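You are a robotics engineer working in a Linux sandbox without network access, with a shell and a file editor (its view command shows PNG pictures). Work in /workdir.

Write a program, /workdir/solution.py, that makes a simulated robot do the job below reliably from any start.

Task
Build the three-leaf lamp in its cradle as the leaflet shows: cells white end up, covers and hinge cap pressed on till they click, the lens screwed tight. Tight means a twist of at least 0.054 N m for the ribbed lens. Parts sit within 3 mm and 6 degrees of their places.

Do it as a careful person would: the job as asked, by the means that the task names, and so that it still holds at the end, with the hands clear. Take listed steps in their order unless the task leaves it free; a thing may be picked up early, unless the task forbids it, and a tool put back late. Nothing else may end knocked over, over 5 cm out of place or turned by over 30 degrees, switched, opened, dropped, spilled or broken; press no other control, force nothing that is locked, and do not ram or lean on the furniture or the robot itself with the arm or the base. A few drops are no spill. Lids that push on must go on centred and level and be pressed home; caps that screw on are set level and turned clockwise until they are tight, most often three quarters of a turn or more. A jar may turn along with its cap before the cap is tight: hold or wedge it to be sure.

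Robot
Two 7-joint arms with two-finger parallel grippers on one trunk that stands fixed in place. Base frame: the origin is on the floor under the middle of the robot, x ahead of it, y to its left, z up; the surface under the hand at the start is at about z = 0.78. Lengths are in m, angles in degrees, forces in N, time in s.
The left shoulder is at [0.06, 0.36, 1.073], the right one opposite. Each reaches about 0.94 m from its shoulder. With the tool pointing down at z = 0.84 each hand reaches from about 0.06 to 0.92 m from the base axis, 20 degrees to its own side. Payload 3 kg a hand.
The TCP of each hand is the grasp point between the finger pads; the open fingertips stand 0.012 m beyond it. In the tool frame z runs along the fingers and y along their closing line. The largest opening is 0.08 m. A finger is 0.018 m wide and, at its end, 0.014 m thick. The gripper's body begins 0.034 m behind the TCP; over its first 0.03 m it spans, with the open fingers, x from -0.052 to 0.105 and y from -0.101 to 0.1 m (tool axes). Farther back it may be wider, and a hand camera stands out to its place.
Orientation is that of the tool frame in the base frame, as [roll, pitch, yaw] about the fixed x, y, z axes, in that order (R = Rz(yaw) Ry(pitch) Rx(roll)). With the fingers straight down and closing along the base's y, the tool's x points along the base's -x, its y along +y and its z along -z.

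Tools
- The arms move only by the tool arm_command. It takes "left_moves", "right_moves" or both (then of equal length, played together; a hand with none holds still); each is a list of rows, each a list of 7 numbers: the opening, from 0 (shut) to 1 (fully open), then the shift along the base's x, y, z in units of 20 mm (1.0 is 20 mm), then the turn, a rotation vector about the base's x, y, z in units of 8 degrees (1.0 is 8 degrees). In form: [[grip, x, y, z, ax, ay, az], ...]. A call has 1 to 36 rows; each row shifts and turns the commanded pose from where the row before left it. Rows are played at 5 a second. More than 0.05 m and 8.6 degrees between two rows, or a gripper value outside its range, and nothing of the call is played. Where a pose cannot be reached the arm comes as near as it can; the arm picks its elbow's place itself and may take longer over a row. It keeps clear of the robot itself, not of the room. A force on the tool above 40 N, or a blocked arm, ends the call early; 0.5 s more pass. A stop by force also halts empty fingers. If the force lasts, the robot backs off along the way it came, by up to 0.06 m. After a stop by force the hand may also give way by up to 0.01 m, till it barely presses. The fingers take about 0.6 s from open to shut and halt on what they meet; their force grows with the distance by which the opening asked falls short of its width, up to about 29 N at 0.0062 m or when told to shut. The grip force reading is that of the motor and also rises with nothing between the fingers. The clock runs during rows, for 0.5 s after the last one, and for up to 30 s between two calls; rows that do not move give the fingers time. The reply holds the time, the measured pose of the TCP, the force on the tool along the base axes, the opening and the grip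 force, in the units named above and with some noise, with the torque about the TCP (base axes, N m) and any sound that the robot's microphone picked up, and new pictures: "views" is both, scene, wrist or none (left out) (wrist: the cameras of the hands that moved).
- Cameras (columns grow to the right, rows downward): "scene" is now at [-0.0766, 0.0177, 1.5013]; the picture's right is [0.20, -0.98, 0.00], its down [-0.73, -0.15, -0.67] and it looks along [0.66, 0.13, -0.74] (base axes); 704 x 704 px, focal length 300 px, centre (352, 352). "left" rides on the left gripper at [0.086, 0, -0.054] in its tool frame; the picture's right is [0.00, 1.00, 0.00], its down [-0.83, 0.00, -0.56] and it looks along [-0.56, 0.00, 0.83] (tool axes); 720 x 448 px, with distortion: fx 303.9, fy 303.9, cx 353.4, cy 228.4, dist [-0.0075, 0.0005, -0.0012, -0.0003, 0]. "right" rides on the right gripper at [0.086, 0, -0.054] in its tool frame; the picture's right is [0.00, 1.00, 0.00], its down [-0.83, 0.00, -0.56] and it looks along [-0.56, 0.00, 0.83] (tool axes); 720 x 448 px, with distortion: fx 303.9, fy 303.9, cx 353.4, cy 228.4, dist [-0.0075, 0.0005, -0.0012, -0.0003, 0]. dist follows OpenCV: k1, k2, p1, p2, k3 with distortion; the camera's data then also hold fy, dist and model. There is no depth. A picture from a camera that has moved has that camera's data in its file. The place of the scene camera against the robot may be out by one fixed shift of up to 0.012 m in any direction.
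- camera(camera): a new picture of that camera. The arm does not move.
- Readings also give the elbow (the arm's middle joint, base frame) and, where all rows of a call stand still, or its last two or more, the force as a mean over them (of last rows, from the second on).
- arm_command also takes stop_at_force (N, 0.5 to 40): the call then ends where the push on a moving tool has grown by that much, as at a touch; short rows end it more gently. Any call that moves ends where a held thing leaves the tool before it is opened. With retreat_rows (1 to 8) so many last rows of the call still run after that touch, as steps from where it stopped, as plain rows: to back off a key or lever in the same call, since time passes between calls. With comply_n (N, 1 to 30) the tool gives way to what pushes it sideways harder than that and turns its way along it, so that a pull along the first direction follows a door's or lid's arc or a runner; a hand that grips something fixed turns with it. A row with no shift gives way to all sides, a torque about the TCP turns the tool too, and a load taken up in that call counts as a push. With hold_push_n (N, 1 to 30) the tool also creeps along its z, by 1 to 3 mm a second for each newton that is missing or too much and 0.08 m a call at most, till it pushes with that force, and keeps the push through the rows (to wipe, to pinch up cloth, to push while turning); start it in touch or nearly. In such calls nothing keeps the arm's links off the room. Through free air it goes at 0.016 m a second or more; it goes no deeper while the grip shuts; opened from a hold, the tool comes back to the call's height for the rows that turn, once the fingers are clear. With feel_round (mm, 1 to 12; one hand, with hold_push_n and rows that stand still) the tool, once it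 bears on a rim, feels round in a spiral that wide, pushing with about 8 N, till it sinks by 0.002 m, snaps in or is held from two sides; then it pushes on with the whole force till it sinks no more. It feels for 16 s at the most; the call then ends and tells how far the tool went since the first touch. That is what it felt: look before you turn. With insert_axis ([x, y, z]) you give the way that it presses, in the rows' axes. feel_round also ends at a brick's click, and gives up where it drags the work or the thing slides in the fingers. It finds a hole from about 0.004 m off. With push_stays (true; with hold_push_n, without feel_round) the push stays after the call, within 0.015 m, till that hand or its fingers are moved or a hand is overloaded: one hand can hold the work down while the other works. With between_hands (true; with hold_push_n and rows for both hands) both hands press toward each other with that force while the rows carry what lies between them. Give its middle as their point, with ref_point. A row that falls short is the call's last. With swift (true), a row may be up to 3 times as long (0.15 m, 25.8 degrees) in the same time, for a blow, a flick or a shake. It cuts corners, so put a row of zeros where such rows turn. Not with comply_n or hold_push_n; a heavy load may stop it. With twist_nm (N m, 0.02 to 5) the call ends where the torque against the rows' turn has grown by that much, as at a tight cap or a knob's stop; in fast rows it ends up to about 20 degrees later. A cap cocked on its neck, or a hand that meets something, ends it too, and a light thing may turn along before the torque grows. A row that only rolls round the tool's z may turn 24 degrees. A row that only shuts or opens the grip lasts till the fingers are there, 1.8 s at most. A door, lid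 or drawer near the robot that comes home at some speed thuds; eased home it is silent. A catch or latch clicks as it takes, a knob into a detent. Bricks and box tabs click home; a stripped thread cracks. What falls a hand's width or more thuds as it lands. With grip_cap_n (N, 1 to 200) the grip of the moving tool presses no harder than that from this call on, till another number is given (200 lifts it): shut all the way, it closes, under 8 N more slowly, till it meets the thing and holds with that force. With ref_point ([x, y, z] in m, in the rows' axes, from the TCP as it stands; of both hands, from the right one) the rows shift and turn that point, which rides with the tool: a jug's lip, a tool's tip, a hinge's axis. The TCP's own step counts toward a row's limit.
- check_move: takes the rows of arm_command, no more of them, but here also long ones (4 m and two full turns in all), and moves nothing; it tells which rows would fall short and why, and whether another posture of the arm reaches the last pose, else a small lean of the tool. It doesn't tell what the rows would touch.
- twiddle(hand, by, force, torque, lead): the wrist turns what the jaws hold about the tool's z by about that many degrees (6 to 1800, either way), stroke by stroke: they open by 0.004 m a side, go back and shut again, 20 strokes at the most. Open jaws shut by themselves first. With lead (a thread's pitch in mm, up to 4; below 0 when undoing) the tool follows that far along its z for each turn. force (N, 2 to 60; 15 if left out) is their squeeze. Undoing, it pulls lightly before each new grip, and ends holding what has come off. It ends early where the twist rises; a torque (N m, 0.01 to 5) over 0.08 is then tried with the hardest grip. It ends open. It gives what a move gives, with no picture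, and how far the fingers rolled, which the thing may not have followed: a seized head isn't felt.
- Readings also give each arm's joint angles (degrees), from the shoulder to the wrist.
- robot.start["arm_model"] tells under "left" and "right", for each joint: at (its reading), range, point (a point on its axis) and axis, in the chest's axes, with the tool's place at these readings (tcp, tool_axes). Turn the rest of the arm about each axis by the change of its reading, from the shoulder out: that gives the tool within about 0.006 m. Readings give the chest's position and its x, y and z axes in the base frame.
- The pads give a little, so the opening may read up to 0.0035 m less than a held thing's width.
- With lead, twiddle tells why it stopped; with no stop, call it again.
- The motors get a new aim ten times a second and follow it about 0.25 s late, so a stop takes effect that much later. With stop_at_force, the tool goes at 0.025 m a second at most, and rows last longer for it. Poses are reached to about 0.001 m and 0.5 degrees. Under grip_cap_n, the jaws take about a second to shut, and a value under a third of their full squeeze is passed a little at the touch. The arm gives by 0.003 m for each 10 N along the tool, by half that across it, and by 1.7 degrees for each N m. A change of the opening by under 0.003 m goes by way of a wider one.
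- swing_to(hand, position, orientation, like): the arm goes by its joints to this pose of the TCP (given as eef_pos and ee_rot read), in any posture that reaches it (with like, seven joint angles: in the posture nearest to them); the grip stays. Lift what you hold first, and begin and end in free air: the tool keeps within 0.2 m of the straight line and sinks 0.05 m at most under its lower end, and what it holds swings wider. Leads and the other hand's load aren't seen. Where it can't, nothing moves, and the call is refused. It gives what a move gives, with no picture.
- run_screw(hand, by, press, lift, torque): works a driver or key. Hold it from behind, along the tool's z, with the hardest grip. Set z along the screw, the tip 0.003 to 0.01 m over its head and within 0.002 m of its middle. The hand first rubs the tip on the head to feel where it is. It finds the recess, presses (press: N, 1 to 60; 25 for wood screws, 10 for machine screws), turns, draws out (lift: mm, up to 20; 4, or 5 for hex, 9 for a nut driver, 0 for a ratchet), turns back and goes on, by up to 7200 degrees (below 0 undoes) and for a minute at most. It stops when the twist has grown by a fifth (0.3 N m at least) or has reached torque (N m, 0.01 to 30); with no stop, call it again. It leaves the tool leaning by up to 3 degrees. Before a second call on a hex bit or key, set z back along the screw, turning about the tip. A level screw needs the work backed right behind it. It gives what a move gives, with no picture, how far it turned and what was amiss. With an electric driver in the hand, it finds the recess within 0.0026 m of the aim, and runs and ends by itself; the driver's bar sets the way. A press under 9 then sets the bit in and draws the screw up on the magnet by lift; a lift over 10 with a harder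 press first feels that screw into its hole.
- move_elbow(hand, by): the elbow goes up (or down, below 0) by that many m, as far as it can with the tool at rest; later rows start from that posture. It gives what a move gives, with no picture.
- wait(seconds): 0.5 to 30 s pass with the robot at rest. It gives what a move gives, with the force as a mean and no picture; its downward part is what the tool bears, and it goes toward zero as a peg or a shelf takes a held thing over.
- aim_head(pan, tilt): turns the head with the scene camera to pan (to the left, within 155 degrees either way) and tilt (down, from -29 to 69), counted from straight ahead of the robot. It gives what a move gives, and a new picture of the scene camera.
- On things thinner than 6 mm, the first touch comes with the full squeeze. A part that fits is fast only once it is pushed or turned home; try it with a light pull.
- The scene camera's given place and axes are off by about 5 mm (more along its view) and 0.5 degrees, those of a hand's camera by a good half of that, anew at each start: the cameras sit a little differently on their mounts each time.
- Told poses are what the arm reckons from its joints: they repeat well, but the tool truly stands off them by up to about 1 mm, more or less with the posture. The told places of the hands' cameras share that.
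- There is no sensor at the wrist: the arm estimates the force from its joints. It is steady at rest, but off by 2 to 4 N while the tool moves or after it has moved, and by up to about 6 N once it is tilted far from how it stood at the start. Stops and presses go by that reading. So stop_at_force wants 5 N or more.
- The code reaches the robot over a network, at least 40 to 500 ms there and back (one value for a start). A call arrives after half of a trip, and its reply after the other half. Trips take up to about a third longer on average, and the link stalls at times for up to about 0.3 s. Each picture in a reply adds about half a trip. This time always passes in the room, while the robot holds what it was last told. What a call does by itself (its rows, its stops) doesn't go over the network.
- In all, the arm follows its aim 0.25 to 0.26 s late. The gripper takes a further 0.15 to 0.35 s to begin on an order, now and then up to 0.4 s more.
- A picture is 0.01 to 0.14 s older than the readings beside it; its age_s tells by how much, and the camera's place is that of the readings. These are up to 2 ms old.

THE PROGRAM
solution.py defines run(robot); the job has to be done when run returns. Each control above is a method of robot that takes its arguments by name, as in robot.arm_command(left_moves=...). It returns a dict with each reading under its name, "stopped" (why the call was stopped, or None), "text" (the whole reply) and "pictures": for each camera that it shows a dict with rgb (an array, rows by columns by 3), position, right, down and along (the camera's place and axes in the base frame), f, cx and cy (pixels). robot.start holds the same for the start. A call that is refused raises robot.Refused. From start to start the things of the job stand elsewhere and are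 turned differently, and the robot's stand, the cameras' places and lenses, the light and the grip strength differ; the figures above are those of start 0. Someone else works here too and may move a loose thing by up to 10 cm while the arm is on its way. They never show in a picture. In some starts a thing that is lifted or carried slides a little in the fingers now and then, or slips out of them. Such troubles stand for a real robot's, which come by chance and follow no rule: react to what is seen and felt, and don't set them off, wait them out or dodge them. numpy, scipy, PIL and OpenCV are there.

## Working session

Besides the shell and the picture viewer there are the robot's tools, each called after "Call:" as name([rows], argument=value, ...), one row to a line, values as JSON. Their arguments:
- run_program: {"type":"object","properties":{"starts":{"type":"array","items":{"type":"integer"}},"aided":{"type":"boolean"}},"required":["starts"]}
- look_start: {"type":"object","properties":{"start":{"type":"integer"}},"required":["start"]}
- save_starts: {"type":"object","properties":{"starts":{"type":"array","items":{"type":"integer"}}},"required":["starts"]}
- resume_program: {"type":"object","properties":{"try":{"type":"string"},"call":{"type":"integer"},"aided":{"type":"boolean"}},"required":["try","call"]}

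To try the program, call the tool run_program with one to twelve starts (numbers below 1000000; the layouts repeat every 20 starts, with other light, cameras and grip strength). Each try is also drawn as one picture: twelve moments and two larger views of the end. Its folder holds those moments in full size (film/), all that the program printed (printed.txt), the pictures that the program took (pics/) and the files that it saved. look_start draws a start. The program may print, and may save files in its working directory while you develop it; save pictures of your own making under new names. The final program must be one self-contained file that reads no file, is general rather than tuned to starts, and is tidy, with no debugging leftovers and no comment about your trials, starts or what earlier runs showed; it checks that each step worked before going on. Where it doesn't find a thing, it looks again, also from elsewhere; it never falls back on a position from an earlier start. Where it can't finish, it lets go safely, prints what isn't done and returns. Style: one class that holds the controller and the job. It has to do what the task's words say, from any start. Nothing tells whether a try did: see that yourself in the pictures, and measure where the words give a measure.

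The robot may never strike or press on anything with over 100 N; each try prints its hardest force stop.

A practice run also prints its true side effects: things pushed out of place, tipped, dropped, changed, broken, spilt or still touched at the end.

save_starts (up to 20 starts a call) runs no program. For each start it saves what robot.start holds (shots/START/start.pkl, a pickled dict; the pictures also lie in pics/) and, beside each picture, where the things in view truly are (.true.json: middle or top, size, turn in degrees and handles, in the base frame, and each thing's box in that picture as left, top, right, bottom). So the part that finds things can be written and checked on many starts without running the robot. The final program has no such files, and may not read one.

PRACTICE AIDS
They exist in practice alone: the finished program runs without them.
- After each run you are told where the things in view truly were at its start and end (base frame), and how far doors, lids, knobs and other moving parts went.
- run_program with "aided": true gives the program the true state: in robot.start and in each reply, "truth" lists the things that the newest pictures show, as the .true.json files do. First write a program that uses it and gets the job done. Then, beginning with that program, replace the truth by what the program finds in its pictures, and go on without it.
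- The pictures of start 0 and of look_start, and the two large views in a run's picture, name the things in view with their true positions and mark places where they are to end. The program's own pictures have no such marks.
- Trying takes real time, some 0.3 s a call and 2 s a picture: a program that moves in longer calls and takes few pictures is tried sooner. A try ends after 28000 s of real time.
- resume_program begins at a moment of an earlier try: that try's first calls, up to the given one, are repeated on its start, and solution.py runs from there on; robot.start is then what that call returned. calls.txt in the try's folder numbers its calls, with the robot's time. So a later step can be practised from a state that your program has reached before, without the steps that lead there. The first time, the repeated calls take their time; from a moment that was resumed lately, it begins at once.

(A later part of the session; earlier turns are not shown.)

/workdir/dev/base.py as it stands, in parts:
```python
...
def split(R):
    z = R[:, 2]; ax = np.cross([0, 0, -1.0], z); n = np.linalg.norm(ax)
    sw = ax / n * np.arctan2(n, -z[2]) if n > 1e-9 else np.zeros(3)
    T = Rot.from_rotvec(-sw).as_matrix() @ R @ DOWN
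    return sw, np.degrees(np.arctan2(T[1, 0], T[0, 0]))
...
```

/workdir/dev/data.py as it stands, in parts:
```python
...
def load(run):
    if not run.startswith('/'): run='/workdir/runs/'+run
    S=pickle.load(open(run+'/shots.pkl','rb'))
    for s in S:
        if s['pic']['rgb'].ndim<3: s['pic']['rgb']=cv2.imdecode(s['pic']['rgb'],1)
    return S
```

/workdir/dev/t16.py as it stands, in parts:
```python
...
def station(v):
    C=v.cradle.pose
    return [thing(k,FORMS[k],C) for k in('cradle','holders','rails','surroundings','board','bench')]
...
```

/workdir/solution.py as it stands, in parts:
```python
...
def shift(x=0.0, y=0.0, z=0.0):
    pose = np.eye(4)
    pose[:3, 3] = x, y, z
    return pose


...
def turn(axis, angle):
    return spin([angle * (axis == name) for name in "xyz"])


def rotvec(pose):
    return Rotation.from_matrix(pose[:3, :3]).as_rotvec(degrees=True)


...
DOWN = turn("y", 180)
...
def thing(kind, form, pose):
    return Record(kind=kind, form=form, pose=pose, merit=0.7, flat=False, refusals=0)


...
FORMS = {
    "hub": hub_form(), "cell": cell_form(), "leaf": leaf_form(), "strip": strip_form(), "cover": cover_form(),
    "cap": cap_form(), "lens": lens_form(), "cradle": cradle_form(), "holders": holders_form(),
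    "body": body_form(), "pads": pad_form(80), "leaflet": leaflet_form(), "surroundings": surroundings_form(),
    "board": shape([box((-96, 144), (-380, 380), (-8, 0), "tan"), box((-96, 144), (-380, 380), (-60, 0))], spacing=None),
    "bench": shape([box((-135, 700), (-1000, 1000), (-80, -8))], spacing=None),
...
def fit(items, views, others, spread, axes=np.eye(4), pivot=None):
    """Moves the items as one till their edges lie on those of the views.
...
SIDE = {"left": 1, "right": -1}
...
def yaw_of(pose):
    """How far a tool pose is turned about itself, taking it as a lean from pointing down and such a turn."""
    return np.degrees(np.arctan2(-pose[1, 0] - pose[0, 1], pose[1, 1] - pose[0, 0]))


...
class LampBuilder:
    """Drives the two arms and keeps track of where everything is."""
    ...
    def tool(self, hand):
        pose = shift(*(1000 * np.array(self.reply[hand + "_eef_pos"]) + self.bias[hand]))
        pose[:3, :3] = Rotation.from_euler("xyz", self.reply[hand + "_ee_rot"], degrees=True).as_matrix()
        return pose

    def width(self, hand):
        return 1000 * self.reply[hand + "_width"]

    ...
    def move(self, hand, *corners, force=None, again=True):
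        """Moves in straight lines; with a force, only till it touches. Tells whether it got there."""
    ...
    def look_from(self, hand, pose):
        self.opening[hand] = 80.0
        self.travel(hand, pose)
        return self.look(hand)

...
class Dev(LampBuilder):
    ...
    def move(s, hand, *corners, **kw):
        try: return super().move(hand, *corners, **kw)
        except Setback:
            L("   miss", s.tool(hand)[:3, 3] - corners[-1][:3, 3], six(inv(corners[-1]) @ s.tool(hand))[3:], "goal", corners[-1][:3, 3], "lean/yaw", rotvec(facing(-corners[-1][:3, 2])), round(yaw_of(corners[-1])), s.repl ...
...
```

Call:
run_program(starts=[3,17,8,9,6,15], aided=true)

```text
start 3: the program ran to its end; ended at 715 s after 440 calls; force stops 0; side effects: none; picture: runs/024_start3/film.png
truly, at the start (base frame, m): orange hub middle [0.596, 0.239, 0.825], turned 175.0 degrees; purple cell middle [0.503, 0.295, 0.813], turned -90.0 degrees; grey leaf middle [0.497, 0.365, 0.794], turned 90.0 degrees; light strip middle [0.497, -0.155, 0.8], turned -90.0 degrees; purple cell middle [0.48, 0.242, 0.813], turned -78.0 degrees; grey leaf middle [0.63, 0.442, 0.793], turned -68.0 degrees; light strip middle [0.575, -0.155, 0.8], turned -90.0 degrees; purple cell middle [0.721, 0.052, 0.801], turned 180.0 degrees; grey leaf middle [0.769, 0.37, 0.787], turned -105.0 degrees; light strip middle [0.653, -0.155, 0.8], turned -90.0 degrees; opal cover middle [0.459, -0.32, 0.794], turned 101.0 degrees; opal cover middle [0.571, -0.309, 0.794], turned 47.0 degrees; opal cover middle [0.718, -0.271, 0.791], turned -108.0 degrees; orange hinge cap middle [0.643, 0.146, 0.801], turned -90.0 degrees; ribbed lens middle [0.643, -0.042, 0.801],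 turned -90.0 degrees; press ram middle [0.926, -0.396, 1.079], slid to 0.0 (shut 0.0, open 0.105)
truly, at the end (base frame, m): orange hub middle [0.558, 0.049, 0.833], turned -93.0 degrees; grey leaf middle [0.631, 0.048, 0.863], turned -1.0 degrees; grey leaf middle [0.51, -0.018, 0.863], turned -120.0 degrees; grey leaf middle [0.513, 0.12, 0.863], turned 121.0 degrees; opal cover middle [0.638, 0.047, 0.872], turned 0.0 degrees; opal cover middle [0.51, 0.125, 0.872], turned 120.0 degrees; opal cover middle [0.507, -0.023, 0.872], turned -120.0 degrees; orange hinge cap middle [0.552, 0.05, 0.881], turned -50.0 degrees; ribbed lens middle [0.552, 0.05, 0.901], turned -107.0 degrees; battery middle [0.488, -0.581, 0.793], turned -4.0 degrees; driver board middle [0.509, -0.6, 0.786], turned to -0.0 degrees (shut 0.0, open 170.0); driver board middle [0.562, -0.582, 0.786], turned to -0.0 degrees (shut 0.0, open 170.0); battery middle [0.587, -0.604, 0.793], turned 174.0 degrees; driver board middle [0.481, -0.698, 0.786], turned to -0.0 degrees (shut 0.0, open 170.0); battery middle [0.509, -0.716, 0.793], turned -173.0 degrees; battery middle [0.563, -0.692, 0.793], turned 9.0 degrees
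truly, parts that move: press ram slides from 0 (shut) to 105 (open) mm: 0 at the start, 0 to 0 on the way, 0 at the end; battery lead turns from 0 (shut) to 110 (open) degrees: -0 at the start, -0 to -0 on the way, -0 at the end; green press button slides from 0 (shut) to 5 (open) mm: -0 at the start, -0 to -0 on the way, -0 at the end; driver board turns from 0 (shut) to 170 (open) degrees: -0 at the start, -0 to -0 on the way, -0 at the end; driver board turns from 0 (shut) to 170 (open) degrees: -0 at the start, -0 to -0 on the way, -0 at the end; driver board turns from 0 (shut) to 170 (open) degrees: -0 at the start, -0 to -0 on the way, -0 at the end; driver board turns from 0 (shut) to 170 (open) degrees: -0 at the start, -0 to -0 on the way, -0 at the end
the lamp is built

start 17: the program ran to its end; ended at 794 s after 454 calls; force stops 0; side effects: none; picture: runs/024_start17/film.png
truly, at the start (base frame, m): orange hub middle [0.593, 0.227, 0.825], turned -4.0 degrees; purple cell middle [0.662, 0.27, 0.813], turned -85.0 degrees; grey leaf middle [0.608, 0.356, 0.791], turned -165.0 degrees; light strip middle [0.597, -0.255, 0.8], turned -90.0 degrees; purple cell middle [0.603, 0.15, 0.813], turned -90.0 degrees; grey leaf middle [0.865, 0.293, 0.787], turned 116.0 degrees; light strip middle [0.675, -0.255, 0.8], turned -90.0 degrees; purple cell middle [0.82, -0.029, 0.801], turned -58.0 degrees; grey leaf middle [0.728, 0.392, 0.786], turned 11.0 degrees; light strip middle [0.753, -0.255, 0.8], turned -90.0 degrees; opal cover middle [0.563, -0.44, 0.793], turned 119.0 degrees; opal cover middle [0.754, -0.457, 0.791], turned -108.0 degrees; opal cover middle [0.543, -0.233, 0.791], turned 96.0 degrees; orange hinge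 cap middle [0.743, 0.046, 0.801], turned -90.0 degrees; ribbed lens middle [0.743, -0.142, 0.801], turned -90.0 degrees
truly, at the end (base frame, m): orange hub middle [0.648, -0.044, 0.833], turned 28.0 degrees; grey leaf middle [0.612, 0.02, 0.863], turned 121.0 degrees; grey leaf middle [0.611, -0.118, 0.863], turned -120.0 degrees; grey leaf middle [0.731, -0.051, 0.863], turned 0.0 degrees; opal cover middle [0.609, 0.025, 0.872], turned 121.0 degrees; opal cover middle [0.608, -0.123, 0.872], turned -120.0 degrees; opal cover middle [0.737, -0.051, 0.872], turned 0.0 degrees; orange hinge cap middle [0.651, -0.05, 0.881], turned -30.0 degrees; ribbed lens middle [0.651, -0.05, 0.901], turned -113.0 degrees; battery middle [0.588, -0.681, 0.793], turned -4.0 degrees; driver board middle [0.609, -0.7, 0.786], turned to -0.0 degrees (shut 0.0, open 170.0)
truly, parts that move: green press button slides from 0 (shut) to 5 (open) mm: -0 at the start, -0 to -0 on the way, -0 at the end; battery lead turns from 0 (shut) to 110 (open) degrees: -0 at the start, -0 to -0 on the way, 0 at the end; driver board turns from 0 (shut) to 170 (open) degrees: -0 at the start, -0 to -0 on the way, -0 at the end
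setback: the leaf is not where it was
the lamp is built

start 8: the program ran to its end; ended at 716 s after 416 calls; force stops 0; side effects: none; picture: runs/024_start8/film.png
truly, at the start (base frame, m): orange hub middle [0.763, 0.326, 0.817], turned 73.0 degrees; purple cell middle [0.457, 0.465, 0.787], turned 178.0 degrees; grey leaf middle [0.497, 0.365, 0.794], turned 90.0 degrees; light strip middle [0.497, -0.155, 0.8], turned -90.0 degrees; purple cell middle [0.503, 0.25, 0.813], turned -90.0 degrees; grey leaf middle [0.577, 0.404, 0.794], turned -67.0 degrees; light strip middle [0.575, -0.155, 0.8], turned -90.0 degrees; purple cell middle [0.503, 0.205, 0.813], turned -90.0 degrees; grey leaf middle [0.701, 0.477, 0.786], turned -69.0 degrees; light strip middle [0.653, -0.155, 0.8], turned -90.0 degrees; opal cover middle [0.51, -0.255, 0.794], turned -163.0 degrees; opal cover middle [0.496, -0.398, 0.786], turned -159.0 degrees; opal cover middle [0.687, -0.386, 0.786], turned -30.0 degrees; orange hinge cap middle [0.643, 0.146, 0.801], turned -90.0 degrees; ribbed lens middle [0.748, -0.211, 0.793], turned -153.0 degrees; lamp cradle middle [0.572, 0.05, 0.825], turned -90.0 degrees
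truly, at the end (base frame, m): orange hub middle [0.548, 0.043, 0.834], turned 147.0 degrees; grey leaf middle [0.631, 0.045, 0.863], turned -3.0 degrees; grey leaf middle [0.515, 0.12, 0.863], turned 118.0 degrees; grey leaf middle [0.509, -0.018, 0.863], turned -122.0 degrees; opal cover middle [0.505, -0.023, 0.872], turned -122.0 degrees; opal cover middle [0.638, 0.045, 0.872], turned 177.0 degrees; opal cover middle [0.512, 0.126, 0.872], turned 118.0 degrees; orange hinge cap middle [0.552, 0.049, 0.881], turned -54.0 degrees; ribbed lens middle [0.552, 0.049, 0.901], turned -85.0 degrees; battery middle [0.488, -0.581, 0.793], turned -4.0 degrees; driver board middle [0.509, -0.6, 0.786], turned to -0.0 degrees (shut 0.0, open 170.0); driver board middle [0.562, -0.582, 0.786], turned to -0.0 degrees (shut 0.0, open 170.0); battery middle [0.587, -0.604, 0.793], turned 174.0 degrees; driver board middle [0.481, -0.698, 0.786], turned to -0.0 degrees (shut 0.0, open 170.0); battery middle [0.509, -0.716, 0.793], turned -173.0 degrees; battery middle [0.563, -0.692, 0.793], turned 9.0 degrees
truly, parts that move: battery lead turns from 0 (shut) to 110 (open) degrees: -0 at the start, -0 to -0 on the way, -0 at the end; green press button slides from 0 (shut) to 5 (open) mm: -0 at the start, -0 to -0 on the way, -0 at the end; driver board turns from 0 (shut) to 170 (open) degrees: -0 at the start, -0 to -0 on the way, -0 at the end; driver board turns from 0 (shut) to 170 (open) degrees: -0 at the start, -0 to -0 on the way, -0 at the end; driver board turns from 0 (shut) to 170 (open) degrees: -0 at the start, -0 to -0 on the way, -0 at the end
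the lamp is built

start 9: the program ran to its end; ended at 631 s after 400 calls; force stops 0; side effects: none; picture: runs/024_start9/film.png
truly, at the start (base frame, m): orange hub middle [0.739, 0.21, 0.825], turned -70.0 degrees; purple cell middle [0.689, 0.285, 0.813], turned -35.0 degrees; grey leaf middle [0.587, 0.386, 0.794], turned 138.0 degrees; light strip middle [0.597, -0.205, 0.8], turned -90.0 degrees; purple cell middle [0.603, 0.2, 0.813], turned -90.0 degrees; grey leaf middle [0.761, 0.397, 0.792], turned 32.0 degrees; light strip middle [0.675, -0.205, 0.8], turned -90.0 degrees; purple cell middle [0.603, 0.155, 0.813], turned -90.0 degrees; grey leaf middle [0.8, 0.314, 0.794], turned -9.0 degrees; light strip middle [0.753, -0.205, 0.8], turned -90.0 degrees; opal cover middle [0.597, -0.322, 0.794], turned -90.0 degrees; opal cover middle [0.773, -0.448, 0.786], turned -137.0 degrees; opal cover middle [0.696, -0.33, 0.794], turned -18.0 degrees; orange hinge cap middle [0.743, 0.096, 0.801], turned -90.0 degrees; ribbed lens middle [0.743, -0.092, 0.801], turned -90.0 degrees; lamp cradle middle [0.672, 0.0, 0.825], turned -90.0 degrees
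truly, at the end (base frame, m): orange hub middle [0.648, 0.006, 0.833], turned 28.0 degrees; grey leaf middle [0.731, -0.002, 0.863], turned -1.0 degrees; grey leaf middle [0.613, 0.07, 0.863], turned 119.0 degrees; grey leaf middle [0.61, -0.068, 0.863], turned -121.0 degrees; opal cover middle [0.738, -0.002, 0.872], turned 178.0 degrees; opal cover middle [0.607, -0.073, 0.872], turned -120.0 degrees; opal cover middle [0.61, 0.076, 0.872], turned 119.0 degrees; orange hinge cap middle [0.651, 0.0, 0.881], turned -59.0 degrees; ribbed lens middle [0.651, 0.0, 0.901], turned -116.0 degrees; battery middle [0.588, -0.63, 0.793], turned -4.0 degrees; driver board middle [0.609, -0.65, 0.786], turned to -0.0 degrees (shut 0.0, open 170.0); driver board middle [0.662, -0.632, 0.786], turned to -0.0 degrees (shut 0.0, open 170.0)
truly, parts that move: battery lead turns from 0 (shut) to 110 (open) degrees: -0 at the start, -0 to -0 on the way, 0 at the end; green press button slides from 0 (shut) to 5 (open) mm: -0 at the start, -0 to -0 on the way, -0 at the end; driver board turns from 0 (shut) to 170 (open) degrees: -0 at the start, -0 to -0 on the way, -0 at the end; driver board turns from 0 (shut) to 170 (open) degrees: -0 at the start, -0 to -0 on the way, -0 at the end; driver board turns from 0 (shut) to 170 (open) degrees: -0 at the start, -0 to -0 on the way, -0 at the end
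the lamp is built

start 6: the program ran to its end; ended at 641 s after 405 calls; force stops 0; side effects: none; picture: runs/024_start6/film.png
truly, at the start (base frame, m): orange hub middle [0.539, 0.36, 0.825], turned -70.0 degrees; purple cell middle [0.403, 0.395, 0.813], turned -90.0 degrees; grey leaf middle [0.416, 0.477, 0.794], turned -46.0 degrees; light strip middle [0.397, -0.055, 0.8], turned -90.0 degrees; purple cell middle [0.403, 0.35, 0.813], turned -90.0 degrees; grey leaf middle [0.425, 0.585, 0.786], turned -161.0 degrees; light strip middle [0.475, -0.055, 0.8], turned -90.0 degrees; purple cell middle [0.403, 0.305, 0.813], turned -90.0 degrees; grey leaf middle [0.667, 0.457, 0.787], turned 117.0 degrees; light strip middle [0.553, -0.055, 0.8], turned -90.0 degrees; opal cover middle [0.399, -0.288, 0.786], turned -157.0 degrees; opal cover middle [0.493, -0.156, 0.794], turned -2.0 degrees; opal cover middle [0.607, -0.226, 0.791], turned 90.0 degrees; orange hinge cap middle [0.543, 0.246, 0.801], turned -90.0 degrees; ribbed lens middle [0.543, 0.058, 0.801], turned -90.0 degrees; green press button middle [0.746, -0.191, 0.857], slid to -0.0 (shut 0.0, open 0.005)
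truly, at the end (base frame, m): orange hub middle [0.448, 0.156, 0.833], turned 29.0 degrees; grey leaf middle [0.412, 0.22, 0.863], turned 120.0 degrees; grey leaf middle [0.531, 0.15, 0.863], turned 0.0 degrees; grey leaf middle [0.411, 0.082, 0.863], turned -119.0 degrees; opal cover middle [0.538, 0.149, 0.872], turned -1.0 degrees; opal cover middle [0.407, 0.076, 0.872], turned 61.0 degrees; opal cover middle [0.409, 0.225, 0.872], turned 120.0 degrees; orange hinge cap middle [0.451, 0.15, 0.881], turned -49.0 degrees; ribbed lens middle [0.451, 0.15, 0.901], turned -102.0 degrees; battery middle [0.388, -0.481, 0.793], turned -4.0 degrees; driver board middle [0.409, -0.5, 0.786], turned to -0.0 degrees (shut 0.0, open 170.0); battery middle [0.487, -0.504, 0.793], turned 174.0 degrees; battery middle [0.463, -0.592, 0.793], turned 9.0 degrees; battery middle [0.409, -0.616, 0.793], turned -173.0 degrees; driver board middle [0.462, -0.482, 0.786], turned to -0.0 degrees (shut 0.0, open 170.0); driver board middle [0.381, -0.598, 0.786], turned to -0.0 degrees (shut 0.0, open 170.0)
truly, parts that move: green press button slides from 0 (shut) to 5 (open) mm: -0 at the start, -0 to -0 on the way, -0 at the end; battery lead turns from 0 (shut) to 110 (open) degrees: -0 at the start, -0 to -0 on the way, -0 at the end; driver board turns from 0 (shut) to 170 (open) degrees: -0 at the start, -0 to -0 on the way, -0 at the end; driver board turns from 0 (shut) to 170 (open) degrees: -0 at the start, -0 to -0 on the way, -0 at the end; driver board turns from 0 (shut) to 170 (open) degrees: -0 at the start, -0 to -0 on the way, -0 at the end
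the lamp is built

start 15: the program ran to its end; ended at 697 s after 399 calls; force stops 0; side effects: none; picture: runs/024_start15/film.png
truly, at the start (base frame, m): orange hub middle [0.739, 0.26, 0.825], turned -70.0 degrees; purple cell middle [0.745, 0.485, 0.805], turned -16.0 degrees; grey leaf middle [0.591, 0.435, 0.794], turned 74.0 degrees; light strip middle [0.597, -0.155, 0.8], turned -90.0 degrees; purple cell middle [0.603, 0.25, 0.813], turned -90.0 degrees; grey leaf middle [0.859, 0.422, 0.787], turned 98.0 degrees; light strip middle [0.675, -0.155, 0.8], turned -90.0 degrees; purple cell middle [0.603, 0.205, 0.813], turned -90.0 degrees; grey leaf middle [0.779, 0.385, 0.794], turned -87.0 degrees; light strip middle [0.753, -0.155, 0.8], turned -90.0 degrees; opal cover middle [0.791, -0.238, 0.794], turned -174.0 degrees; opal cover middle [0.578, -0.26, 0.794], turned 57.0 degrees; opal cover middle [0.759, -0.344, 0.792], turned -124.0 degrees; orange hinge cap middle [0.743, 0.146, 0.801], turned -90.0 degrees; ribbed lens middle [0.743, -0.042, 0.801], turned -90.0 degrees; lamp cradle middle [0.672, 0.05, 0.825], turned -90.0 degrees
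truly, at the end (base frame, m): orange hub middle [0.648, 0.056, 0.833], turned 27.0 degrees; grey leaf middle [0.731, 0.049, 0.863], turned 0.0 degrees; grey leaf middle [0.61, -0.017, 0.863], turned -119.0 degrees; grey leaf middle [0.613, 0.12, 0.863], turned 121.0 degrees; opal cover middle [0.609, 0.126, 0.872], turned -59.0 degrees; opal cover middle [0.737, 0.048, 0.872], turned 0.0 degrees; opal cover middle [0.607, -0.023, 0.872], turned -119.0 degrees; orange hinge cap middle [0.651, 0.051, 0.881], turned -55.0 degrees; ribbed lens middle [0.651, 0.051, 0.901], turned -122.0 degrees; battery middle [0.588, -0.58, 0.793], turned -4.0 degrees; driver board middle [0.609, -0.6, 0.786], turned to -0.0 degrees (shut 0.0, open 170.0); driver board middle [0.582, -0.698, 0.786], turned to -0.0 degrees (shut 0.0, open 170.0); driver board middle [0.662, -0.582, 0.786], turned to -0.0 degrees (shut 0.0, open 170.0); battery middle [0.609, -0.716, 0.793], turned -173.0 degrees
truly, parts that move: battery lead turns from 0 (shut) to 110 (open) degrees: -0 at the start, -0 to -0 on the way, 0 at the end; green press button slides from 0 (shut) to 5 (open) mm: -0 at the start, -0 to -0 on the way, -0 at the end; driver board turns from 0 (shut) to 170 (open) degrees: -0 at the start, -0 to -0 on the way, -0 at the end; driver board turns from 0 (shut) to 170 (open) degrees: -0 at the start, -0 to -0 on the way, -0 at the end; driver board turns from 0 (shut) to 170 (open) degrees: -0 at the start, -0 to -0 on the way, -0 at the end
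the lamp is built
```

```bash
cd /workdir/runs; sed -n "/== install ('cap', 0)/,\$p" 024_start8/log.txt | cut -c1-230; cd ../dev; cat > t40.py <<'E'
import pickle,glob,sys
for run in sys.argv[1:]:
    last={}
    for f in sorted(glob.glob(f'/workdir/runs/{run}/v*.pkl')):
        d=pickle.load(open(f,'rb'))
        for t in d['truth']:
            if t['name'] in('lamp cradle','orange hub'):
                e=(t['centre'],t.get('yaw'),t.get('tilt'))
                if last.get(t['name'])!=e and t['centre'][2]<0.84: print(run,f[-8:-4],d['caller'],t['name'],e); last[t['name']]=e
E
python t40.py 024_start8
```

```text
== install ('cap', 0) call 360 t 558.9 cpu 122 v 120
  located v122 cap 0.93 flat (644.0 146.3 787.6 | yaw -0.8 tilt 0.0) e-t [ 1.   0.3 -0.3] y-90.0 t0
  plan direct left cost 3.34 grip [ 0.  0. 23.] [-0. -0. -1.] cam 1.0 twist [ 0.  0. -0.] w 53.8 open 68 drop 0 cpu 2
   #370 arm_command left [642.4 145.4 811.4] F [-0.6, 0.6, 0.4] w 0.068 stop: None heard: None
  grasp v123 (643.6 146.0 788.4 | yaw 65.0 tilt 0.1) e-t [0.6 0.  0.5] y-90.0 t0 width 52.4
   held v124 change [ 0.8 -0.  -0.8 -0.1 -0.5 -0. ] to place (0.7 1.0 42.7 | yaw 0.2 tilt 0.8) e-t [ 0.3 -0.1  0.7] y-50.0 t0 bias [-0.1  0.1 -0.6] hub [-0.2  0.2  0.2]
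   held v125 change [ 0.1 -0.  -0.1  0.1  0.1 -0. ] to place (-0.5 0.3 20.2 | yaw 0.1 tilt 0.2) e-t [0.4 0.7 0.3] y-50.0 t1 bias [-0.1  0.3 -0.3] hub [-0.2  0.2  0.2]
   held v126 change [ 0.   0.  -0.   0.2  0.  -0.5] to place (-0.4 0.3 17.3 | yaw 0.6 tilt 0.3) e-t [0.4 0.8 0.3] y-50.0 t1 bias [ 0.2 -0.1 -0.4] hub [-0.2  0.2  0.2]
   #380 arm_command left [552.4  47.9 891.4] F [-1.1, 0.9, 1.8] w 0.0524 stop: stopped in row 2 (left hand): F heard: snap
  inspect v127 0.66 (0.3 0.2 -0.2 | yaw 0.1 tilt 0.4) misfit 0.4 0.1 e-t [0.2 0.4 0.9] y-50.0 t0 bias [ 0.2  0.  -0.4] hub [-0.2  0.2  0.2]
== install ('lens', 0) call 384 t 598.9 cpu 128 v 127
  located v129 lens 0.93 flat (748.3 -211.1 779.3 | yaw 1.8 tilt 0.1) e-t [ 0.4 -0.1 -0.7] y-153.0 t0
  plan direct right cost 3.37 grip [ 1.3 -0.  16.4] [-0.2  0.  -1. ] cam 1.0 twist [ 0.  0. -0.] w 51 open 65 drop 0 cpu 1
   #394 arm_command right [ 746.7 -210.8  796.2] F [0.3, 1.1, 1.8] w 0.0649 stop: None heard: None
  grasp v130 (748.1 -211.1 779.0 | yaw -159.2 tilt 0.1) e-t [ 0.2 -0.1 -1. ] y-153.0 t0 width 50.0
   held v131 change [-0.4 -0.  -0.3 -0.   0.9  0.9] to place (-0.5 -0.4 32.9 | yaw -1.2 tilt 0.9) e-t [ 0.2  0.1 -0.7] y-84.0 t0 bias [ 0.2 -0.3  0.2] hub [ 0.1 -0.1  0.9]
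   held v132 change [ 0.2  0.1 -0.1  0.3 -0.   0.5] to place (0.4 -0.6 9.5 | yaw -0.0 tilt 0.5) e-t [-0.1 -0.2 -0.1] y-82.0 t1 bias [ 0.3 -0.6 -0.3] hub [0.1 0.  0.2]
   held v133 change [-0.   0.   0.   0.  -0.2  0.4] to place (0.4 -0.5 7.1 | yaw -0.4 tilt 0.6) e-t [-0.  -0.2 -0.5] y-82.0 t1 bias [ 0.3 -0.4 -0.3] hub [0.1 0.  0.3]
   #404 arm_command right [551.3  48.3 908.5] F [0.9, 1.6, 1.5] w 0.05 stop: stopped in row 2 (right hand): F heard: None
   held v134 change [-0.1  0.   0.1  0.2  0.2  0.3] to place (0.8 -0.0 -0.4 | yaw -0.3 tilt 0.4) e-t [-0.5  0.5 -1. ] y-82.0 t1 bias [ 0.3 -0.4 -0.4] hub [0.7 0.4 0.2]
  inspect v135 0.71 (-1.1 -0.5 -0.1 | yaw -0.1 tilt 0.2) misfit 1.3 0.0 e-t [ 0.3 -0.2 -0.7] y-82.0 t0 bias [ 0.4 -0.5  0. ] hub [0.7 0.4 0.2]
== screw_lens () call 409 t 636.0 cpu 131 v 135
   #413 twiddle right [551.1  50.2 905.1] F [1.3, 1.8, 1.3] w 0.0639 stop: None heard: None
      ['time_s: 683.1', 'fingers rolled: 600.0', 'strokes: 5'] [-0.2, 0.18, 0.03]
   #414 twiddle right [552.1  50.4 903.7] F [1.0, 2.0, 0.9] w 0.0643 stop: the twist at the wrist rose to the torque asked for heard: None
      ['time_s: 708.8', 'fingers rolled: 114.0', 'strokes: 3', 'stopped: the twist at the wrist rose to the torque asked for'] [-0.11, 0.16, 0.01]
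== park ('left',) call 415 t 710.6 cpu 132 v 136
== park ('right',) call 415 t 710.6 cpu 132 v 136
final [] real 787
end call 416 t 716.1 cpu 132
024_start8 v001 find_station.look_from orange hub ([0.763, 0.326, 0.817], 73.0, 0)
024_start8 v001 find_station.look_from lamp cradle ([0.572, 0.05, 0.825], -90.0, 0)
024_start8 v019 register.register orange hub ([0.548, 0.044, 0.834], 150.0, 0)
024_start8 v020 register.register orange hub ([0.548, 0.044, 0.833], 150.0, 0)
024_start8 v030 register.register orange hub ([0.548, 0.044, 0.834], 151.0, 0)
024_start8 v031 register.register orange hub ([0.548, 0.044, 0.834], 150.0, 1)
024_start8 v039 register.register orange hub ([0.548, 0.044, 0.834], 151.0, 1)
024_start8 v040 register.register orange hub ([0.548, 0.044, 0.834], 151.0, 0)
024_start8 v044 register.register orange hub ([0.548, 0.044, 0.833], 151.0, 0)
024_start8 v047 register.register orange hub ([0.548, 0.043, 0.833], 150.0, 0)
024_start8 v055 register.register orange hub ([0.547, 0.044, 0.833], 150.0, 0)
024_start8 v074 register.register orange hub ([0.548, 0.044, 0.833], 150.0, 0)
024_start8 v106 register.register orange hub ([0.547, 0.044, 0.833], 150.0, 0)
024_start8 v127 register.register orange hub ([0.548, 0.044, 0.833], 150.0, 0)
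024_start8 v134 register.register orange hub ([0.548, 0.044, 0.833], 150.0, 1)
024_start8 v135 register.register orange hub ([0.548, 0.044, 0.833], 150.0, 0)
```

```bash
cd /workdir/runs; for r in 024_*; do echo $r $(grep -c "held v" $r/log.txt) $(tail -1 $r/log.txt); grep -E "plan (over|aside)|no plan|drag|press|SETBACK|set down|miss|check:" $r/log.txt | cut -c1-200; done; grep -h "plan direct" 024_*/log.txt | grep "w 40" | grep -o "cam [-0-9.]*" | sort | uniq -c
```

```text
024_start15 59 end call 399 t 697.0 cpu 87
024_start17 60 end call 454 t 794.1 cpu 133
  press [651.2 -50.  880. ] 10
  plan aside left cost 14.59 grip [ 8.2 -2.2 33.1] [-0.9  0.2 -0.3] cam 0.3 twist [0. 0. 0.] w 14 open 28 drop None cpu 11
  set down
  plan aside left cost 9.85 grip [ 8.5  0.  42.1] [-0.9  0.  -0.3] cam -0.3 twist [0. 0. 0.] w 14 open 28 drop None cpu 23
  set down
  SETBACK the leaf is not where it was call 193 v 63
024_start3 72 end call 440 t 714.6 cpu 151
  plan aside left cost 8.58 grip [ 6.9 -0.  44.8] [-0.8  0.  -0.6] cam 0.6 twist [-0. -0.  0.] w 14 open 28 drop None cpu 50
  set down
024_start6 61 end call 405 t 641.1 cpu 95
024_start8 62 end call 416 t 716.1 cpu 132
  plan over left cost 7.17 grip [ 5. -0. 10.] [-1.  0.  0.] cam -0.0 twist [0. 0. 0.] w 14 open 28 drop None cpu 46
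024_start9 59 end call 400 t 631.2 cpu 87
      2 cam -0.9
     23 cam -1.0
     12 cam 1.0
```

```bash
cd /workdir; tail -8 runs/024_start8/calls.txt | cut -c1-150; cat > dev/exp_head.py <<'E'

import pickle
np.set_printoptions(precision=2, suppress=True, linewidth=200)
def restore(robot, run, n):
    b = LampBuilder(robot); d = pickle.load(open(f"/workdir/runs/{run}/v{n:03d}.pkl", "rb"))
    T = lambda e: thing(e[0], FORMS[e[0]], e[1])
    b.station = [T(e) for e in d["station"]]; b.cradle = b.station[0]; b.loose = [T(e) for e in d["loose"]]; b.built = {k: T(e) for k, e in d["built"].items()}
    b.mount[d["hand"]], b.gain[d["hand"]] = d["mount"], d["gain"]
    for h in SIDE: b.opening[h] = b.width(h)
    return b, d["hand"]
def tr(b, h, names):
    r = b.robot.camera(camera=h)
    return [(t["name"].split()[-1], t["centre"], t.get("yaw")) for t in r["truth"] if t["name"].split()[-1] in names]
def cradle_yaw(b, h):
    b.move(h, shift(z=60) @ b.aim[h]); v = b.look_from(h, b.cradle.pose @ shift(-30, -100, 300) @ DOWN)
    r = fit([b.cradle, b.station[1], b.station[2]], [v], list(b.built.values()), (3, 3, 0.3, 0.01, 0.01, 2))
    m = inv(b.cradle.pose) @ r.items[0].pose; print("cradle moved", m[:3, 3], rotvec(m), r.support)
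E
cat src/[a-f]_*.py dev/exp_head.py > solution.py; cat >> solution.py <<'E'
def run(robot):
    b, h = restore(robot, "024_start8", 136)
    b.reply = robot.twiddle(hand=h, by=600, force=15, torque=0.08, lead=2.0); b.aim[h] = b.tool(h)
    print(b.reply["text"].split("\n")[-3:], b.reply[h + "_joint angles"], tr(b, h, ("lens", "cap")))
    b.move(h, turn("z", 0) @ b.aim[h] @ turn("z", -40))
    b.opening[h] = 0
    b.reply = robot.arm_command(**{h + "_moves": [[0, 0, 0, 0, 0, 0, 0]] * 8}, grip_cap_n=15)
    print(b.reply[h + "_ft_torque"])
    for k in range(34):
        step = 20 if k < 3 else 3
        b.reply = robot.arm_command(**{h + "_moves": [[0, 0, 0, -step / 3 / 360 * 2 / 20, 0, 0, -step / 3 / 8]] * 3 + [[0] * 7] * 2})
        print(k, round(yaw_of(b.tool(h)), 1), b.reply[h + "_ft_torque"][2], b.reply[h + "_ft_force"][2], b.reply.get("heard"), [(e[0], e[2]) for e in tr(b, h, ("lens", "cap", "hub", "cradle"))])
        if abs(b.reply[h + "_ft_torque"][2]) > 0.4: break
E
```

```text
409 636.2 s camera
410 638.1 s arm_command
411 638.2 s camera
412 641.2 s arm_command
413 683.1 s twiddle
414 708.8 s twiddle
415 710.6 s arm_command
416 716.1 s arm_command
```

Call:
resume_program(try="024_start8", call=412, aided=true)

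```text
start 8: the program ran to its end; ended at 755 s after 72 calls; force stops 0; side effects: tl lens is still touched; picture: runs/025_start8/film.png
truly, at the start (base frame, m): orange hub middle [0.763, 0.326, 0.817], turned 73.0 degrees; purple cell middle [0.457, 0.465, 0.787], turned 178.0 degrees; grey leaf middle [0.497, 0.365, 0.794], turned 90.0 degrees; light strip middle [0.497, -0.155, 0.8], turned -90.0 degrees; purple cell middle [0.503, 0.25, 0.813], turned -90.0 degrees; grey leaf middle [0.577, 0.404, 0.794], turned -67.0 degrees; light strip middle [0.575, -0.155, 0.8], turned -90.0 degrees; purple cell middle [0.503, 0.205, 0.813], turned -90.0 degrees; grey leaf middle [0.701, 0.477, 0.786], turned -69.0 degrees; light strip middle [0.653, -0.155, 0.8], turned -90.0 degrees; opal cover middle [0.51, -0.255, 0.794], turned -163.0 degrees; opal cover middle [0.496, -0.398, 0.786], turned -159.0 degrees; opal cover middle [0.687, -0.386, 0.786], turned -30.0 degrees; orange hinge cap middle [0.643, 0.146, 0.801], turned -90.0 degrees; ribbed lens middle [0.748, -0.211, 0.793], turned -153.0 degrees; lamp cradle middle [0.572, 0.05, 0.825], turned -90.0 degrees
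truly, at the end (base frame, m): orange hub middle [0.547, 0.044, 0.834], turned 144.0 degrees; grey leaf middle [0.631, 0.046, 0.863], turned -1.0 degrees; light strip middle [0.637, 0.045, 0.862], turned 178.0 degrees; purple cell middle [0.557, 0.037, 0.858], turned -100.0 degrees; grey leaf middle [0.514, 0.121, 0.864], turned 121.0 degrees; light strip middle [0.511, 0.127, 0.863], turned -59.0 degrees; purple cell middle [0.537, 0.052, 0.857], turned -157.0 degrees; grey leaf middle [0.509, -0.016, 0.864], turned -119.0 degrees; light strip middle [0.505, -0.021, 0.863], turned 61.0 degrees; opal cover middle [0.506, -0.022, 0.873], turned -119.0 degrees; opal cover middle [0.637, 0.046, 0.872], turned 179.0 degrees; opal cover middle [0.511, 0.126, 0.873], turned 121.0 degrees; orange hinge cap middle [0.551, 0.051, 0.881], turned -69.0 degrees; ribbed lens middle [0.551, 0.052, 0.901], turned -101.0 degrees; lamp cradle middle [0.573, 0.048, 0.825], turned -92.0 degrees; beige kit board middle [0.575, 0.05, 0.796], turned -90.0 degrees
truly, parts that move: battery lead turns from 0 (shut) to 110 (open) degrees: -0 at the start, -0 to -0 on the way, -0 at the end; green press button slides from 0 (shut) to 5 (open) mm: -0 at the start, -0 to -0 on the way, -0 at the end
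cradle', -90.0)]
7 -10.3 0.0 1.4 None [('hub', 148.0), ('cap', -52.0), ('lens', -37.0), ('cradle', -90.0)]
8 -13.5 0.07 0.3 None [('hub', 148.0), ('cap', -52.0), ('lens', -40.0), ('cradle', -90.0)]
9 -16.3 0.13 0.7 None [('hub', 148.0), ('cap', -52.0), ('lens', -43.0), ('cradle', -90.0)]
10 -19.5 0.08 1.3 None [('hub', 148.0), ('cap', -52.0), ('lens', -46.0), ('cradle', -90.0)]
11 -22.3 0.06 0.6 None [('hub', 148.0), ('cap', -52.0), ('lens', -49.0), ('cradle', -90.0)]
12 -25.5 0.07 0.5 None [('hub', 148.0), ('cap', -52.0), ('lens', -52.0), ('cradle', -90.0)]
13 -28.5 -0.01 1.0 None [('hub', 148.0), ('cap', -52.0), ('lens', -55.0), ('cradle', -90.0)]
14 -31.5 0.03 1.5 None [('hub', 148.0), ('cap', -52.0), ('lens', -58.0), ('cradle', -90.0)]
15 -34.2 0.09 0.2 None [('hub', 148.0), ('cap', -52.0), ('lens', -60.0), ('cradle', -90.0)]
16 -37.3 0.04 1.8 None [('hub', 148.0), ('cap', -52.0), ('lens', -64.0), ('cradle', -90.0)]
17 -40.4 0.1 0.8 None [('hub', 148.0), ('cap', -52.0), ('lens', -67.0), ('cradle', -90.0)]
18 -43.2 0.12 1.2 None [('hub', 148.0), ('cap', -52.0), ('lens', -69.0), ('cradle', -90.0)]
19 -46.2 0.08 0.3 None [('hub', 148.0), ('cap', -52.0), ('lens', -72.0), ('cradle', -90.0)]
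20 -49.1 0.03 0.8 None [('hub', 148.0), ('cap', -52.0), ('lens', -75.0), ('cradle', -90.0)]
21 -52.3 0.17 0.6 None [('hub', 148.0), ('cap', -52.0), ('lens', -79.0), ('cradle', -90.0)]
22 -55.2 0.18 0.8 None [('hub', 148.0), ('cap', -53.0), ('lens', -81.0), ('cradle', -90.0)]
23 -58.3 0.18 0.4 None [('hub', 148.0), ('cap', -53.0), ('lens', -84.0), ('cradle', -90.0)]
24 -60.9 0.31 1.0 None [('hub', 146.0), ('cap', -54.0), ('lens', -86.0), ('cradle', -91.0)]
25 -63.8 0.4 -0.1 None [('hub', 146.0), ('cap', -55.0), ('lens', -87.0), ('cradle', -91.0)]
26 -66.7 0.38 0.3 None [('hub', 145.0), ('cap', -56.0), ('lens', -88.0), ('cradle', -91.0)]
27 -69.8 0.38 0.2 None [('hub', 144.0), ('cap', -59.0), ('lens', -91.0), ('cradle', -91.0)]
28 -73.1 0.4 1.0 None [('hub', 144.0), ('cap', -62.0), ('lens', -94.0), ('cradle', -91.0)]
29 -75.7 0.38 0.8 None [('hub', 144.0), ('cap', -63.0), ('lens', -96.0), ('cradle', -91.0)]
30 -78.9 0.35 0.5 None [('hub', 144.0), ('cap', -66.0), ('lens', -98.0), ('cradle', -91.0)]
31 -81.7 0.34 1.2 None [('hub', 144.0), ('cap', -68.0), ('lens', -100.0), ('cradle', -92.0)]
32 -84.9 0.24 -0.1 None [('hub', 144.0), ('cap', -69.0), ('lens', -101.0), ('cradle', -92.0)]
33 -88.1 0.25 1.7 None [('hub', 144.0), ('cap', -69.0), ('lens', -101.0), ('cradle', -92.0)]
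```

```bash
cd /workdir; cat src/[a-f]_*.py dev/exp_head.py > solution.py; cat >> solution.py <<'E'
def run(robot):
    b, h = restore(robot, "024_start8", 136)
    def tw(by, force, torque):
        b.reply = robot.twiddle(hand=h, by=by, force=force, torque=torque, lead=2.0); b.aim[h] = b.tool(h)
        print(by, force, torque, [l[:60] for l in b.reply["text"].split("\n")[-3:] if "head" not in l], [(e[0], e[2]) for e in tr(b, h, ("lens", "cap", "hub", "cradle"))])
    tw(480, 10, 0.08)
    for force in (2, 2, 3, 4, 5, 6, 8, 10):
        tw(300 if force == 2 else 40, force, 0.08)
E
```

```text
(no output)
```

Call:
resume_program(try="024_start8", call=412, aided=true)

```text
start 8: the program ran to its end; ended at 795 s after 18 calls; force stops 0; side effects: none; picture: runs/026_start8/film.png
truly, at the start (base frame, m): orange hub middle [0.763, 0.326, 0.817], turned 73.0 degrees; purple cell middle [0.457, 0.465, 0.787], turned 178.0 degrees; grey leaf middle [0.497, 0.365, 0.794], turned 90.0 degrees; light strip middle [0.497, -0.155, 0.8], turned -90.0 degrees; purple cell middle [0.503, 0.25, 0.813], turned -90.0 degrees; grey leaf middle [0.577, 0.404, 0.794], turned -67.0 degrees; light strip middle [0.575, -0.155, 0.8], turned -90.0 degrees; purple cell middle [0.503, 0.205, 0.813], turned -90.0 degrees; grey leaf middle [0.701, 0.477, 0.786], turned -69.0 degrees; light strip middle [0.653, -0.155, 0.8], turned -90.0 degrees; opal cover middle [0.51, -0.255, 0.794], turned -163.0 degrees; opal cover middle [0.496, -0.398, 0.786], turned -159.0 degrees; opal cover middle [0.687, -0.386, 0.786], turned -30.0 degrees; orange hinge cap middle [0.643, 0.146, 0.801], turned -90.0 degrees; ribbed lens middle [0.748, -0.211, 0.793], turned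 -153.0 degrees; lamp cradle middle [0.572, 0.05, 0.825], turned -90.0 degrees
truly, at the end (base frame, m): orange hub middle [0.547, 0.044, 0.833], turned 149.0 degrees; grey leaf middle [0.631, 0.049, 0.863], turned -1.0 degrees; grey leaf middle [0.512, 0.12, 0.863], turned 120.0 degrees; grey leaf middle [0.511, -0.018, 0.863], turned -120.0 degrees; opal cover middle [0.507, -0.024, 0.872], turned -120.0 degrees; opal cover middle [0.637, 0.049, 0.872], turned 180.0 degrees; opal cover middle [0.509, 0.125, 0.872], turned 120.0 degrees; orange hinge cap middle [0.551, 0.05, 0.881], turned -51.0 degrees; ribbed lens middle [0.551, 0.05, 0.901], turned -83.0 degrees; lamp cradle middle [0.572, 0.05, 0.825], turned -90.0 degrees; beige kit board middle [0.575, 0.05, 0.796], turned -90.0 degrees; lamp leaflet middle [0.825, 0.05, 0.913], turned -90.0 degrees
480 10 0.08 ['fingers rolled: 480.0', 'strokes: 4'] [('hub', 149.0), ('cap', -51.0), ('lens', 158.0), ('cradle', -90.0)]
300 2 0.08 ['fingers rolled: 234.0', 'strokes: 4', 'stopped: the twist at the wrist rose to the torque asked for'] [('hub', 150.0), ('cap', -50.0), ('lens', -78.0), ('cradle', -90.0)]
300 2 0.08 ['fingers rolled: 9.0', 'strokes: 2', 'stopped: the twist at the wrist rose to the torque asked for'] [('hub', 150.0), ('cap', -50.0), ('lens', -82.0), ('cradle', -90.0)]
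40 3 0.08 ['fingers rolled: 2.0', 'strokes: 2', 'stopped: the twist at the wrist rose to the torque asked for'] [('hub', 150.0), ('cap', -50.0), ('lens', -82.0), ('cradle', -90.0)]
40 4 0.08 ['fingers rolled: 2.0', 'strokes: 2', 'stopped: the twist at the wrist rose to the torque asked for'] [('hub', 149.0), ('cap', -51.0), ('lens', -83.0), ('cradle', -90.0)]
40 5 0.08 ['fingers rolled: 0.0', 'strokes: 0', 'stopped: the grip shut on nothing'] [('hub', 149.0), ('cap', -51.0), ('lens', -83.0), ('cradle', -90.0)]
40 6 0.08 ['fingers rolled: 2.0', 'strokes: 2', 'stopped: the twist at the wrist rose to the torque asked for'] [('hub', 150.0), ('cap', -50.0), ('lens', -82.0), ('cradle', -90.0)]
40 8 0.08 ['fingers rolled: 2.0', 'strokes: 2', 'stopped: the twist at the wrist rose to the torque asked for'] [('hub', 150.0), ('cap', -50.0), ('lens', -83.0), ('cradle', -90.0)]
40 10 0.08 ['fingers rolled: 2.0', 'strokes: 2', 'stopped: the twist at the wrist rose to the torque asked for'] [('hub', 149.0), ('cap', -51.0), ('lens', -83.0), ('cradle', -90.0)]
```

```bash
cd /workdir/runs; grep -B12 -A3 "press" 024_start17/log.txt | cut -c1-220; echo; sed -n "/== install ('cell', 2)/,/== install ('leaf', 0)/p" 024_start17/log.txt | cut -c1-220; for r in 024_*; do awk -v r=$r '/^== /{if(n>5)print r,k,n; k=$0;n=0} /held v/{n++}' $r/log.txt; done
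```

```text
== install ('cell', 0) call 50 t 97.3 cpu 30 v 20
  located v22 cell 0.86 flat (662.8 270.3 787.4 | yaw 0.8 tilt 0.1) e-t [ 0.8  0.4 -1.4] y-85.0 t0
  plan direct left cost 2.62 grip [ 0. -0. 44.] [-0.  0. -1.] cam 0.3 twist [ 0.  0. -0.] w 14 open 28 drop 10 cpu 1
   #59 arm_command left [662.7 268.4 831.5] F [1.5, 0.1, 1.8] w 0.0278 stop: None heard: None
  grasp v23 (662.4 268.8 787.7 | yaw -161.6 tilt 0.1) e-t [ 0.5 -1.2 -1.1] y-85.0 t0 width 13.3
   held v24 change [ 0.6 -0.1 -0.8 -0.2  1.7  0. ] to place (-0.4 -1.4 64.5 | yaw -0.1 tilt 1.6) e-t [ 0.  -0.7 -0.2] y-104.0 t1 bias [ 0.2  0.2 -0.1] hub [-0.2 -0.3 -0.3]
   held v25 change [ 0.4 -0.  -0.2 -0.3  0.   0. ] to place (-0.2 -0.6 42.2 | yaw 0.0 tilt 0.1) e-t [-0.1  0.1 -0.6] y-104.0 t2 bias [ 0.1  0.3 -0.1] hub [-0.  -0.2 -0.3]
   held v26 change [ 0.1  0.  -0.1  0.  -0.1 -0. ] to place (-0.4 0.1 39.1 | yaw 0.0 tilt 0.4) e-t [ 0.4  0.5 -0.6] y-104.0 t2 bias [ 0.   0.1 -0.2] hub [-0.  -0.2 -0.3]
   #69 arm_command left [658.8 -38.7 885.1] F [1.3, 1.4, 2.5] w 0.0133 stop: None heard: None
   held v27 change [ 0.2  0.  -0.1  0.2  0.2 -0. ] to place (-0.2 -0.1 10.0 | yaw 0.0 tilt 0.7) e-t [ 0.4  0.5 -0.7] y-104.0 t2 bias [ 0.1 -0.  -0.2] hub [ 0.4  0.5 -0.2]
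  inspect v28 0.75 (-0.2 -0.0 0.1 | yaw -0.0 tilt 0.1) misfit 0.3 0.1 e-t [ 0.5 -0.4 -1.4] y-104.0 t3 bias [ 0.1  0.3 -0.1] hub [-1.4  2.  -0.5]
== install ('cell', 1) call 74 t 129.7 cpu 34 v 28
  press [651.2 -50.  880. ] 10
   #76 arm_command left [652.  -50.3 893.4] F [1.6, 0.2, 2.2] w 0.0 stop: stopped in row 1 (left hand): F heard: None
  located v30 cell 0.80 flat (604.1 150.5 787.4 | yaw 1.0 tilt 0.0) e-t [ 1.1  0.5 -1.4] y-90.0 t0
  plan direct left cost 2.56 grip [-0. -0. 44.] [ 0.  0. -1.] cam -0.5 twist [ 0.  0. -0.] w 14 open 28 drop 10 cpu 2

== install ('cell', 2) call 101 t 167.1 cpu 38 v 36
  located v38 cell 0.88  (798.5 -28.4 787.5 | yaw -1.3 tilt 56.1) e-t [-1.5  0.9 -0. ] y-58.0 t51
  plan aside left cost 14.59 grip [ 8.2 -2.2 33.1] [-0.9  0.2 -0.3] cam 0.3 twist [0. 0. 0.] w 14 open 28 drop None cpu 11
   #110 arm_command left [821.1 -25.8 813.5] F [1.1, 0.1, 1.6] w 0.0278 stop: None heard: None
  grasp v39 (798.7 -28.0 787.2 | yaw -179.0 tilt 55.9) e-t [-1.2  1.3 -0.3] y-58.0 t51 width 13.1
  set down
   held v40 change [ 1.6  0.  -0.7  0.4 -3.3 -0.2] to place (40.5 -10.6 14.5 | yaw -0.0 tilt 3.6) e-t [-0.4  1.8  1.4] y-142.0 t65 bias [ 0.2  0.1 -0.5] hub [-2.4  0.1 -1.5]
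   #117 arm_command left [740.6 277.8 814.9] F [0.8, 1.5, 1.5] w 0.013 stop: stopped in row 2 (left hand): F heard: None
   at (741.0 307.6 795.8 | yaw 127.8 tilt 69.9)
  located v42 cell 0.87  (748.4 302.7 789.2 | yaw 149.0 tilt 83.0) e-t [ 2.4 -1.2 -2.9] y180.0 t90
  plan aside left cost 9.85 grip [ 8.5  0.  42.1] [-0.9  0.  -0.3] cam -0.3 twist [0. 0. 0.] w 14 open 28 drop None cpu 23
   #128 arm_command left [744.3 261.9 804.6] F [-0.2, 0.3, 2.2] w 0.0281 stop: None heard: None
  grasp v43 (746.0 303.6 792.3 | yaw 82.0 tilt 85.9) e-t [ 0.9 -0.6 -0.9] y180.0 t90 width 13.0
  set down
   held v44 change [-0.2 -0.1  0.2 -0.  -5.3 -0.3] to place (3.9 -0.1 43.6 | yaw 0.3 tilt 5.4) e-t [-0.8 -0.4 -0. ] y-24.0 t5 bias [ 0.2  0.1 -0.5] hub [-2.4  0.1 -1.5]
   #136 arm_command left [733.  276.1 831. ] F [-0.1, 1.2, 0.8] w 0.013 stop: stopped in row 2 (left hand): F heard: None
   at (740.5 280.5 788.2 | yaw -150.0 tilt 0.2)
  located v46 cell 0.85 flat (741.6 281.2 787.4 | yaw -149.9 tilt 0.1) e-t [ 0.6  0.2 -1.4] y-24.0 t0
  plan direct left cost 2.93 grip [ 0. -0. 44.] [-0.  0. -1.] cam 0.3 twist [ 0.  0. -0.] w 14 open 28 drop 10 cpu 1
   #147 arm_command left [741.  280.3 832.2] F [-0.3, -0.4, 2.5] w 0.0276 stop: None heard: None
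  grasp v47 (741.4 280.5 787.7 | yaw -154.4 tilt 0.1) e-t [ 0.5 -0.6 -1.1] y-24.0 t0 width 13.3
   held v48 change [-0.2  0.  -0.2  0.1  1.4  0. ] to place (0.3 -1.6 64.4 | yaw -0.1 tilt 1.4) e-t [-0.  -0.1 -0.1] y-36.0 t3 bias [ 0.2 -0.1 -0.1] hub [-2.   0.2 -1.6]
   held v49 change [ 0.1 -0.  -0.1  0.1  0.3  0. ] to place (0.3 -0.8 41.4 | yaw -0.2 tilt 0.7) e-t [-0.3  0.3  0. ] y-36.0 t3 bias [ 0. -0. -0.] hub [-2.2  0.1 -1.7]
   held v50 change [-0.   0.  -0.   0.1 -0.1 -0. ] to place (-0.6 0.1 38.9 | yaw -0.2 tilt 0.2) e-t [-0.2 -0.2 -0.5] y-36.0 t4 bias [0.3 0.4 0.1] hub [-2.1  0.1 -1.7]
   #157 arm_command left [657.6 -59.7 886.4] F [1.4, -1.0, 1.6] w 0.0133 stop: None heard: None
   held v51 change [ 0.2  0.  -0.1 -0.8  0.3 -0. ] to place (-0.1 -0.6 9.9 | yaw -0.1 tilt 0.8) e-t [ 0.8  0.9 -0.5] y-36.0 t4 bias [ 0.2 -0.  -0.5] hub [-1.7 -0.1 -1.5]
  inspect v52 0.71 (-0.3 0.4 0.1 | yaw 0.0 tilt 0.3) misfit 0.7 0.2 e-t [ 0.5  0.5 -0.9] y-35.0 t0 bias [ 0.3  0.  -0.2] hub [ 0.4 -0.1 -0.3]
== install ('leaf', 0) call 162 t 297.1 cpu 79 v 52
024_start15 == install ('leaf', 0) call 122 t 204.2 cpu 41 v 44 6
024_start17 == install ('cell', 2) call 101 t 167.1 cpu 38 v 36 6
024_start3 == install ('leaf', 1) call 164 t 275.8 cpu 100 v 56 7
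024_start3 == install ('cover', 1) call 320 t 475.9 cpu 127 v 109 12
024_start6 == install ('leaf', 1) call 146 t 210.8 cpu 45 v 52 6
024_start6 == install ('leaf', 2) call 174 t 251.4 cpu 55 v 62 7
024_start8 == install ('cell', 0) call 50 t 94.4 cpu 28 v 20 6
024_start8 == install ('leaf', 1) call 164 t 290.1 cpu 91 v 56 7
024_start9 == install ('strip', 2) call 245 t 352.2 cpu 65 v 85 6
```

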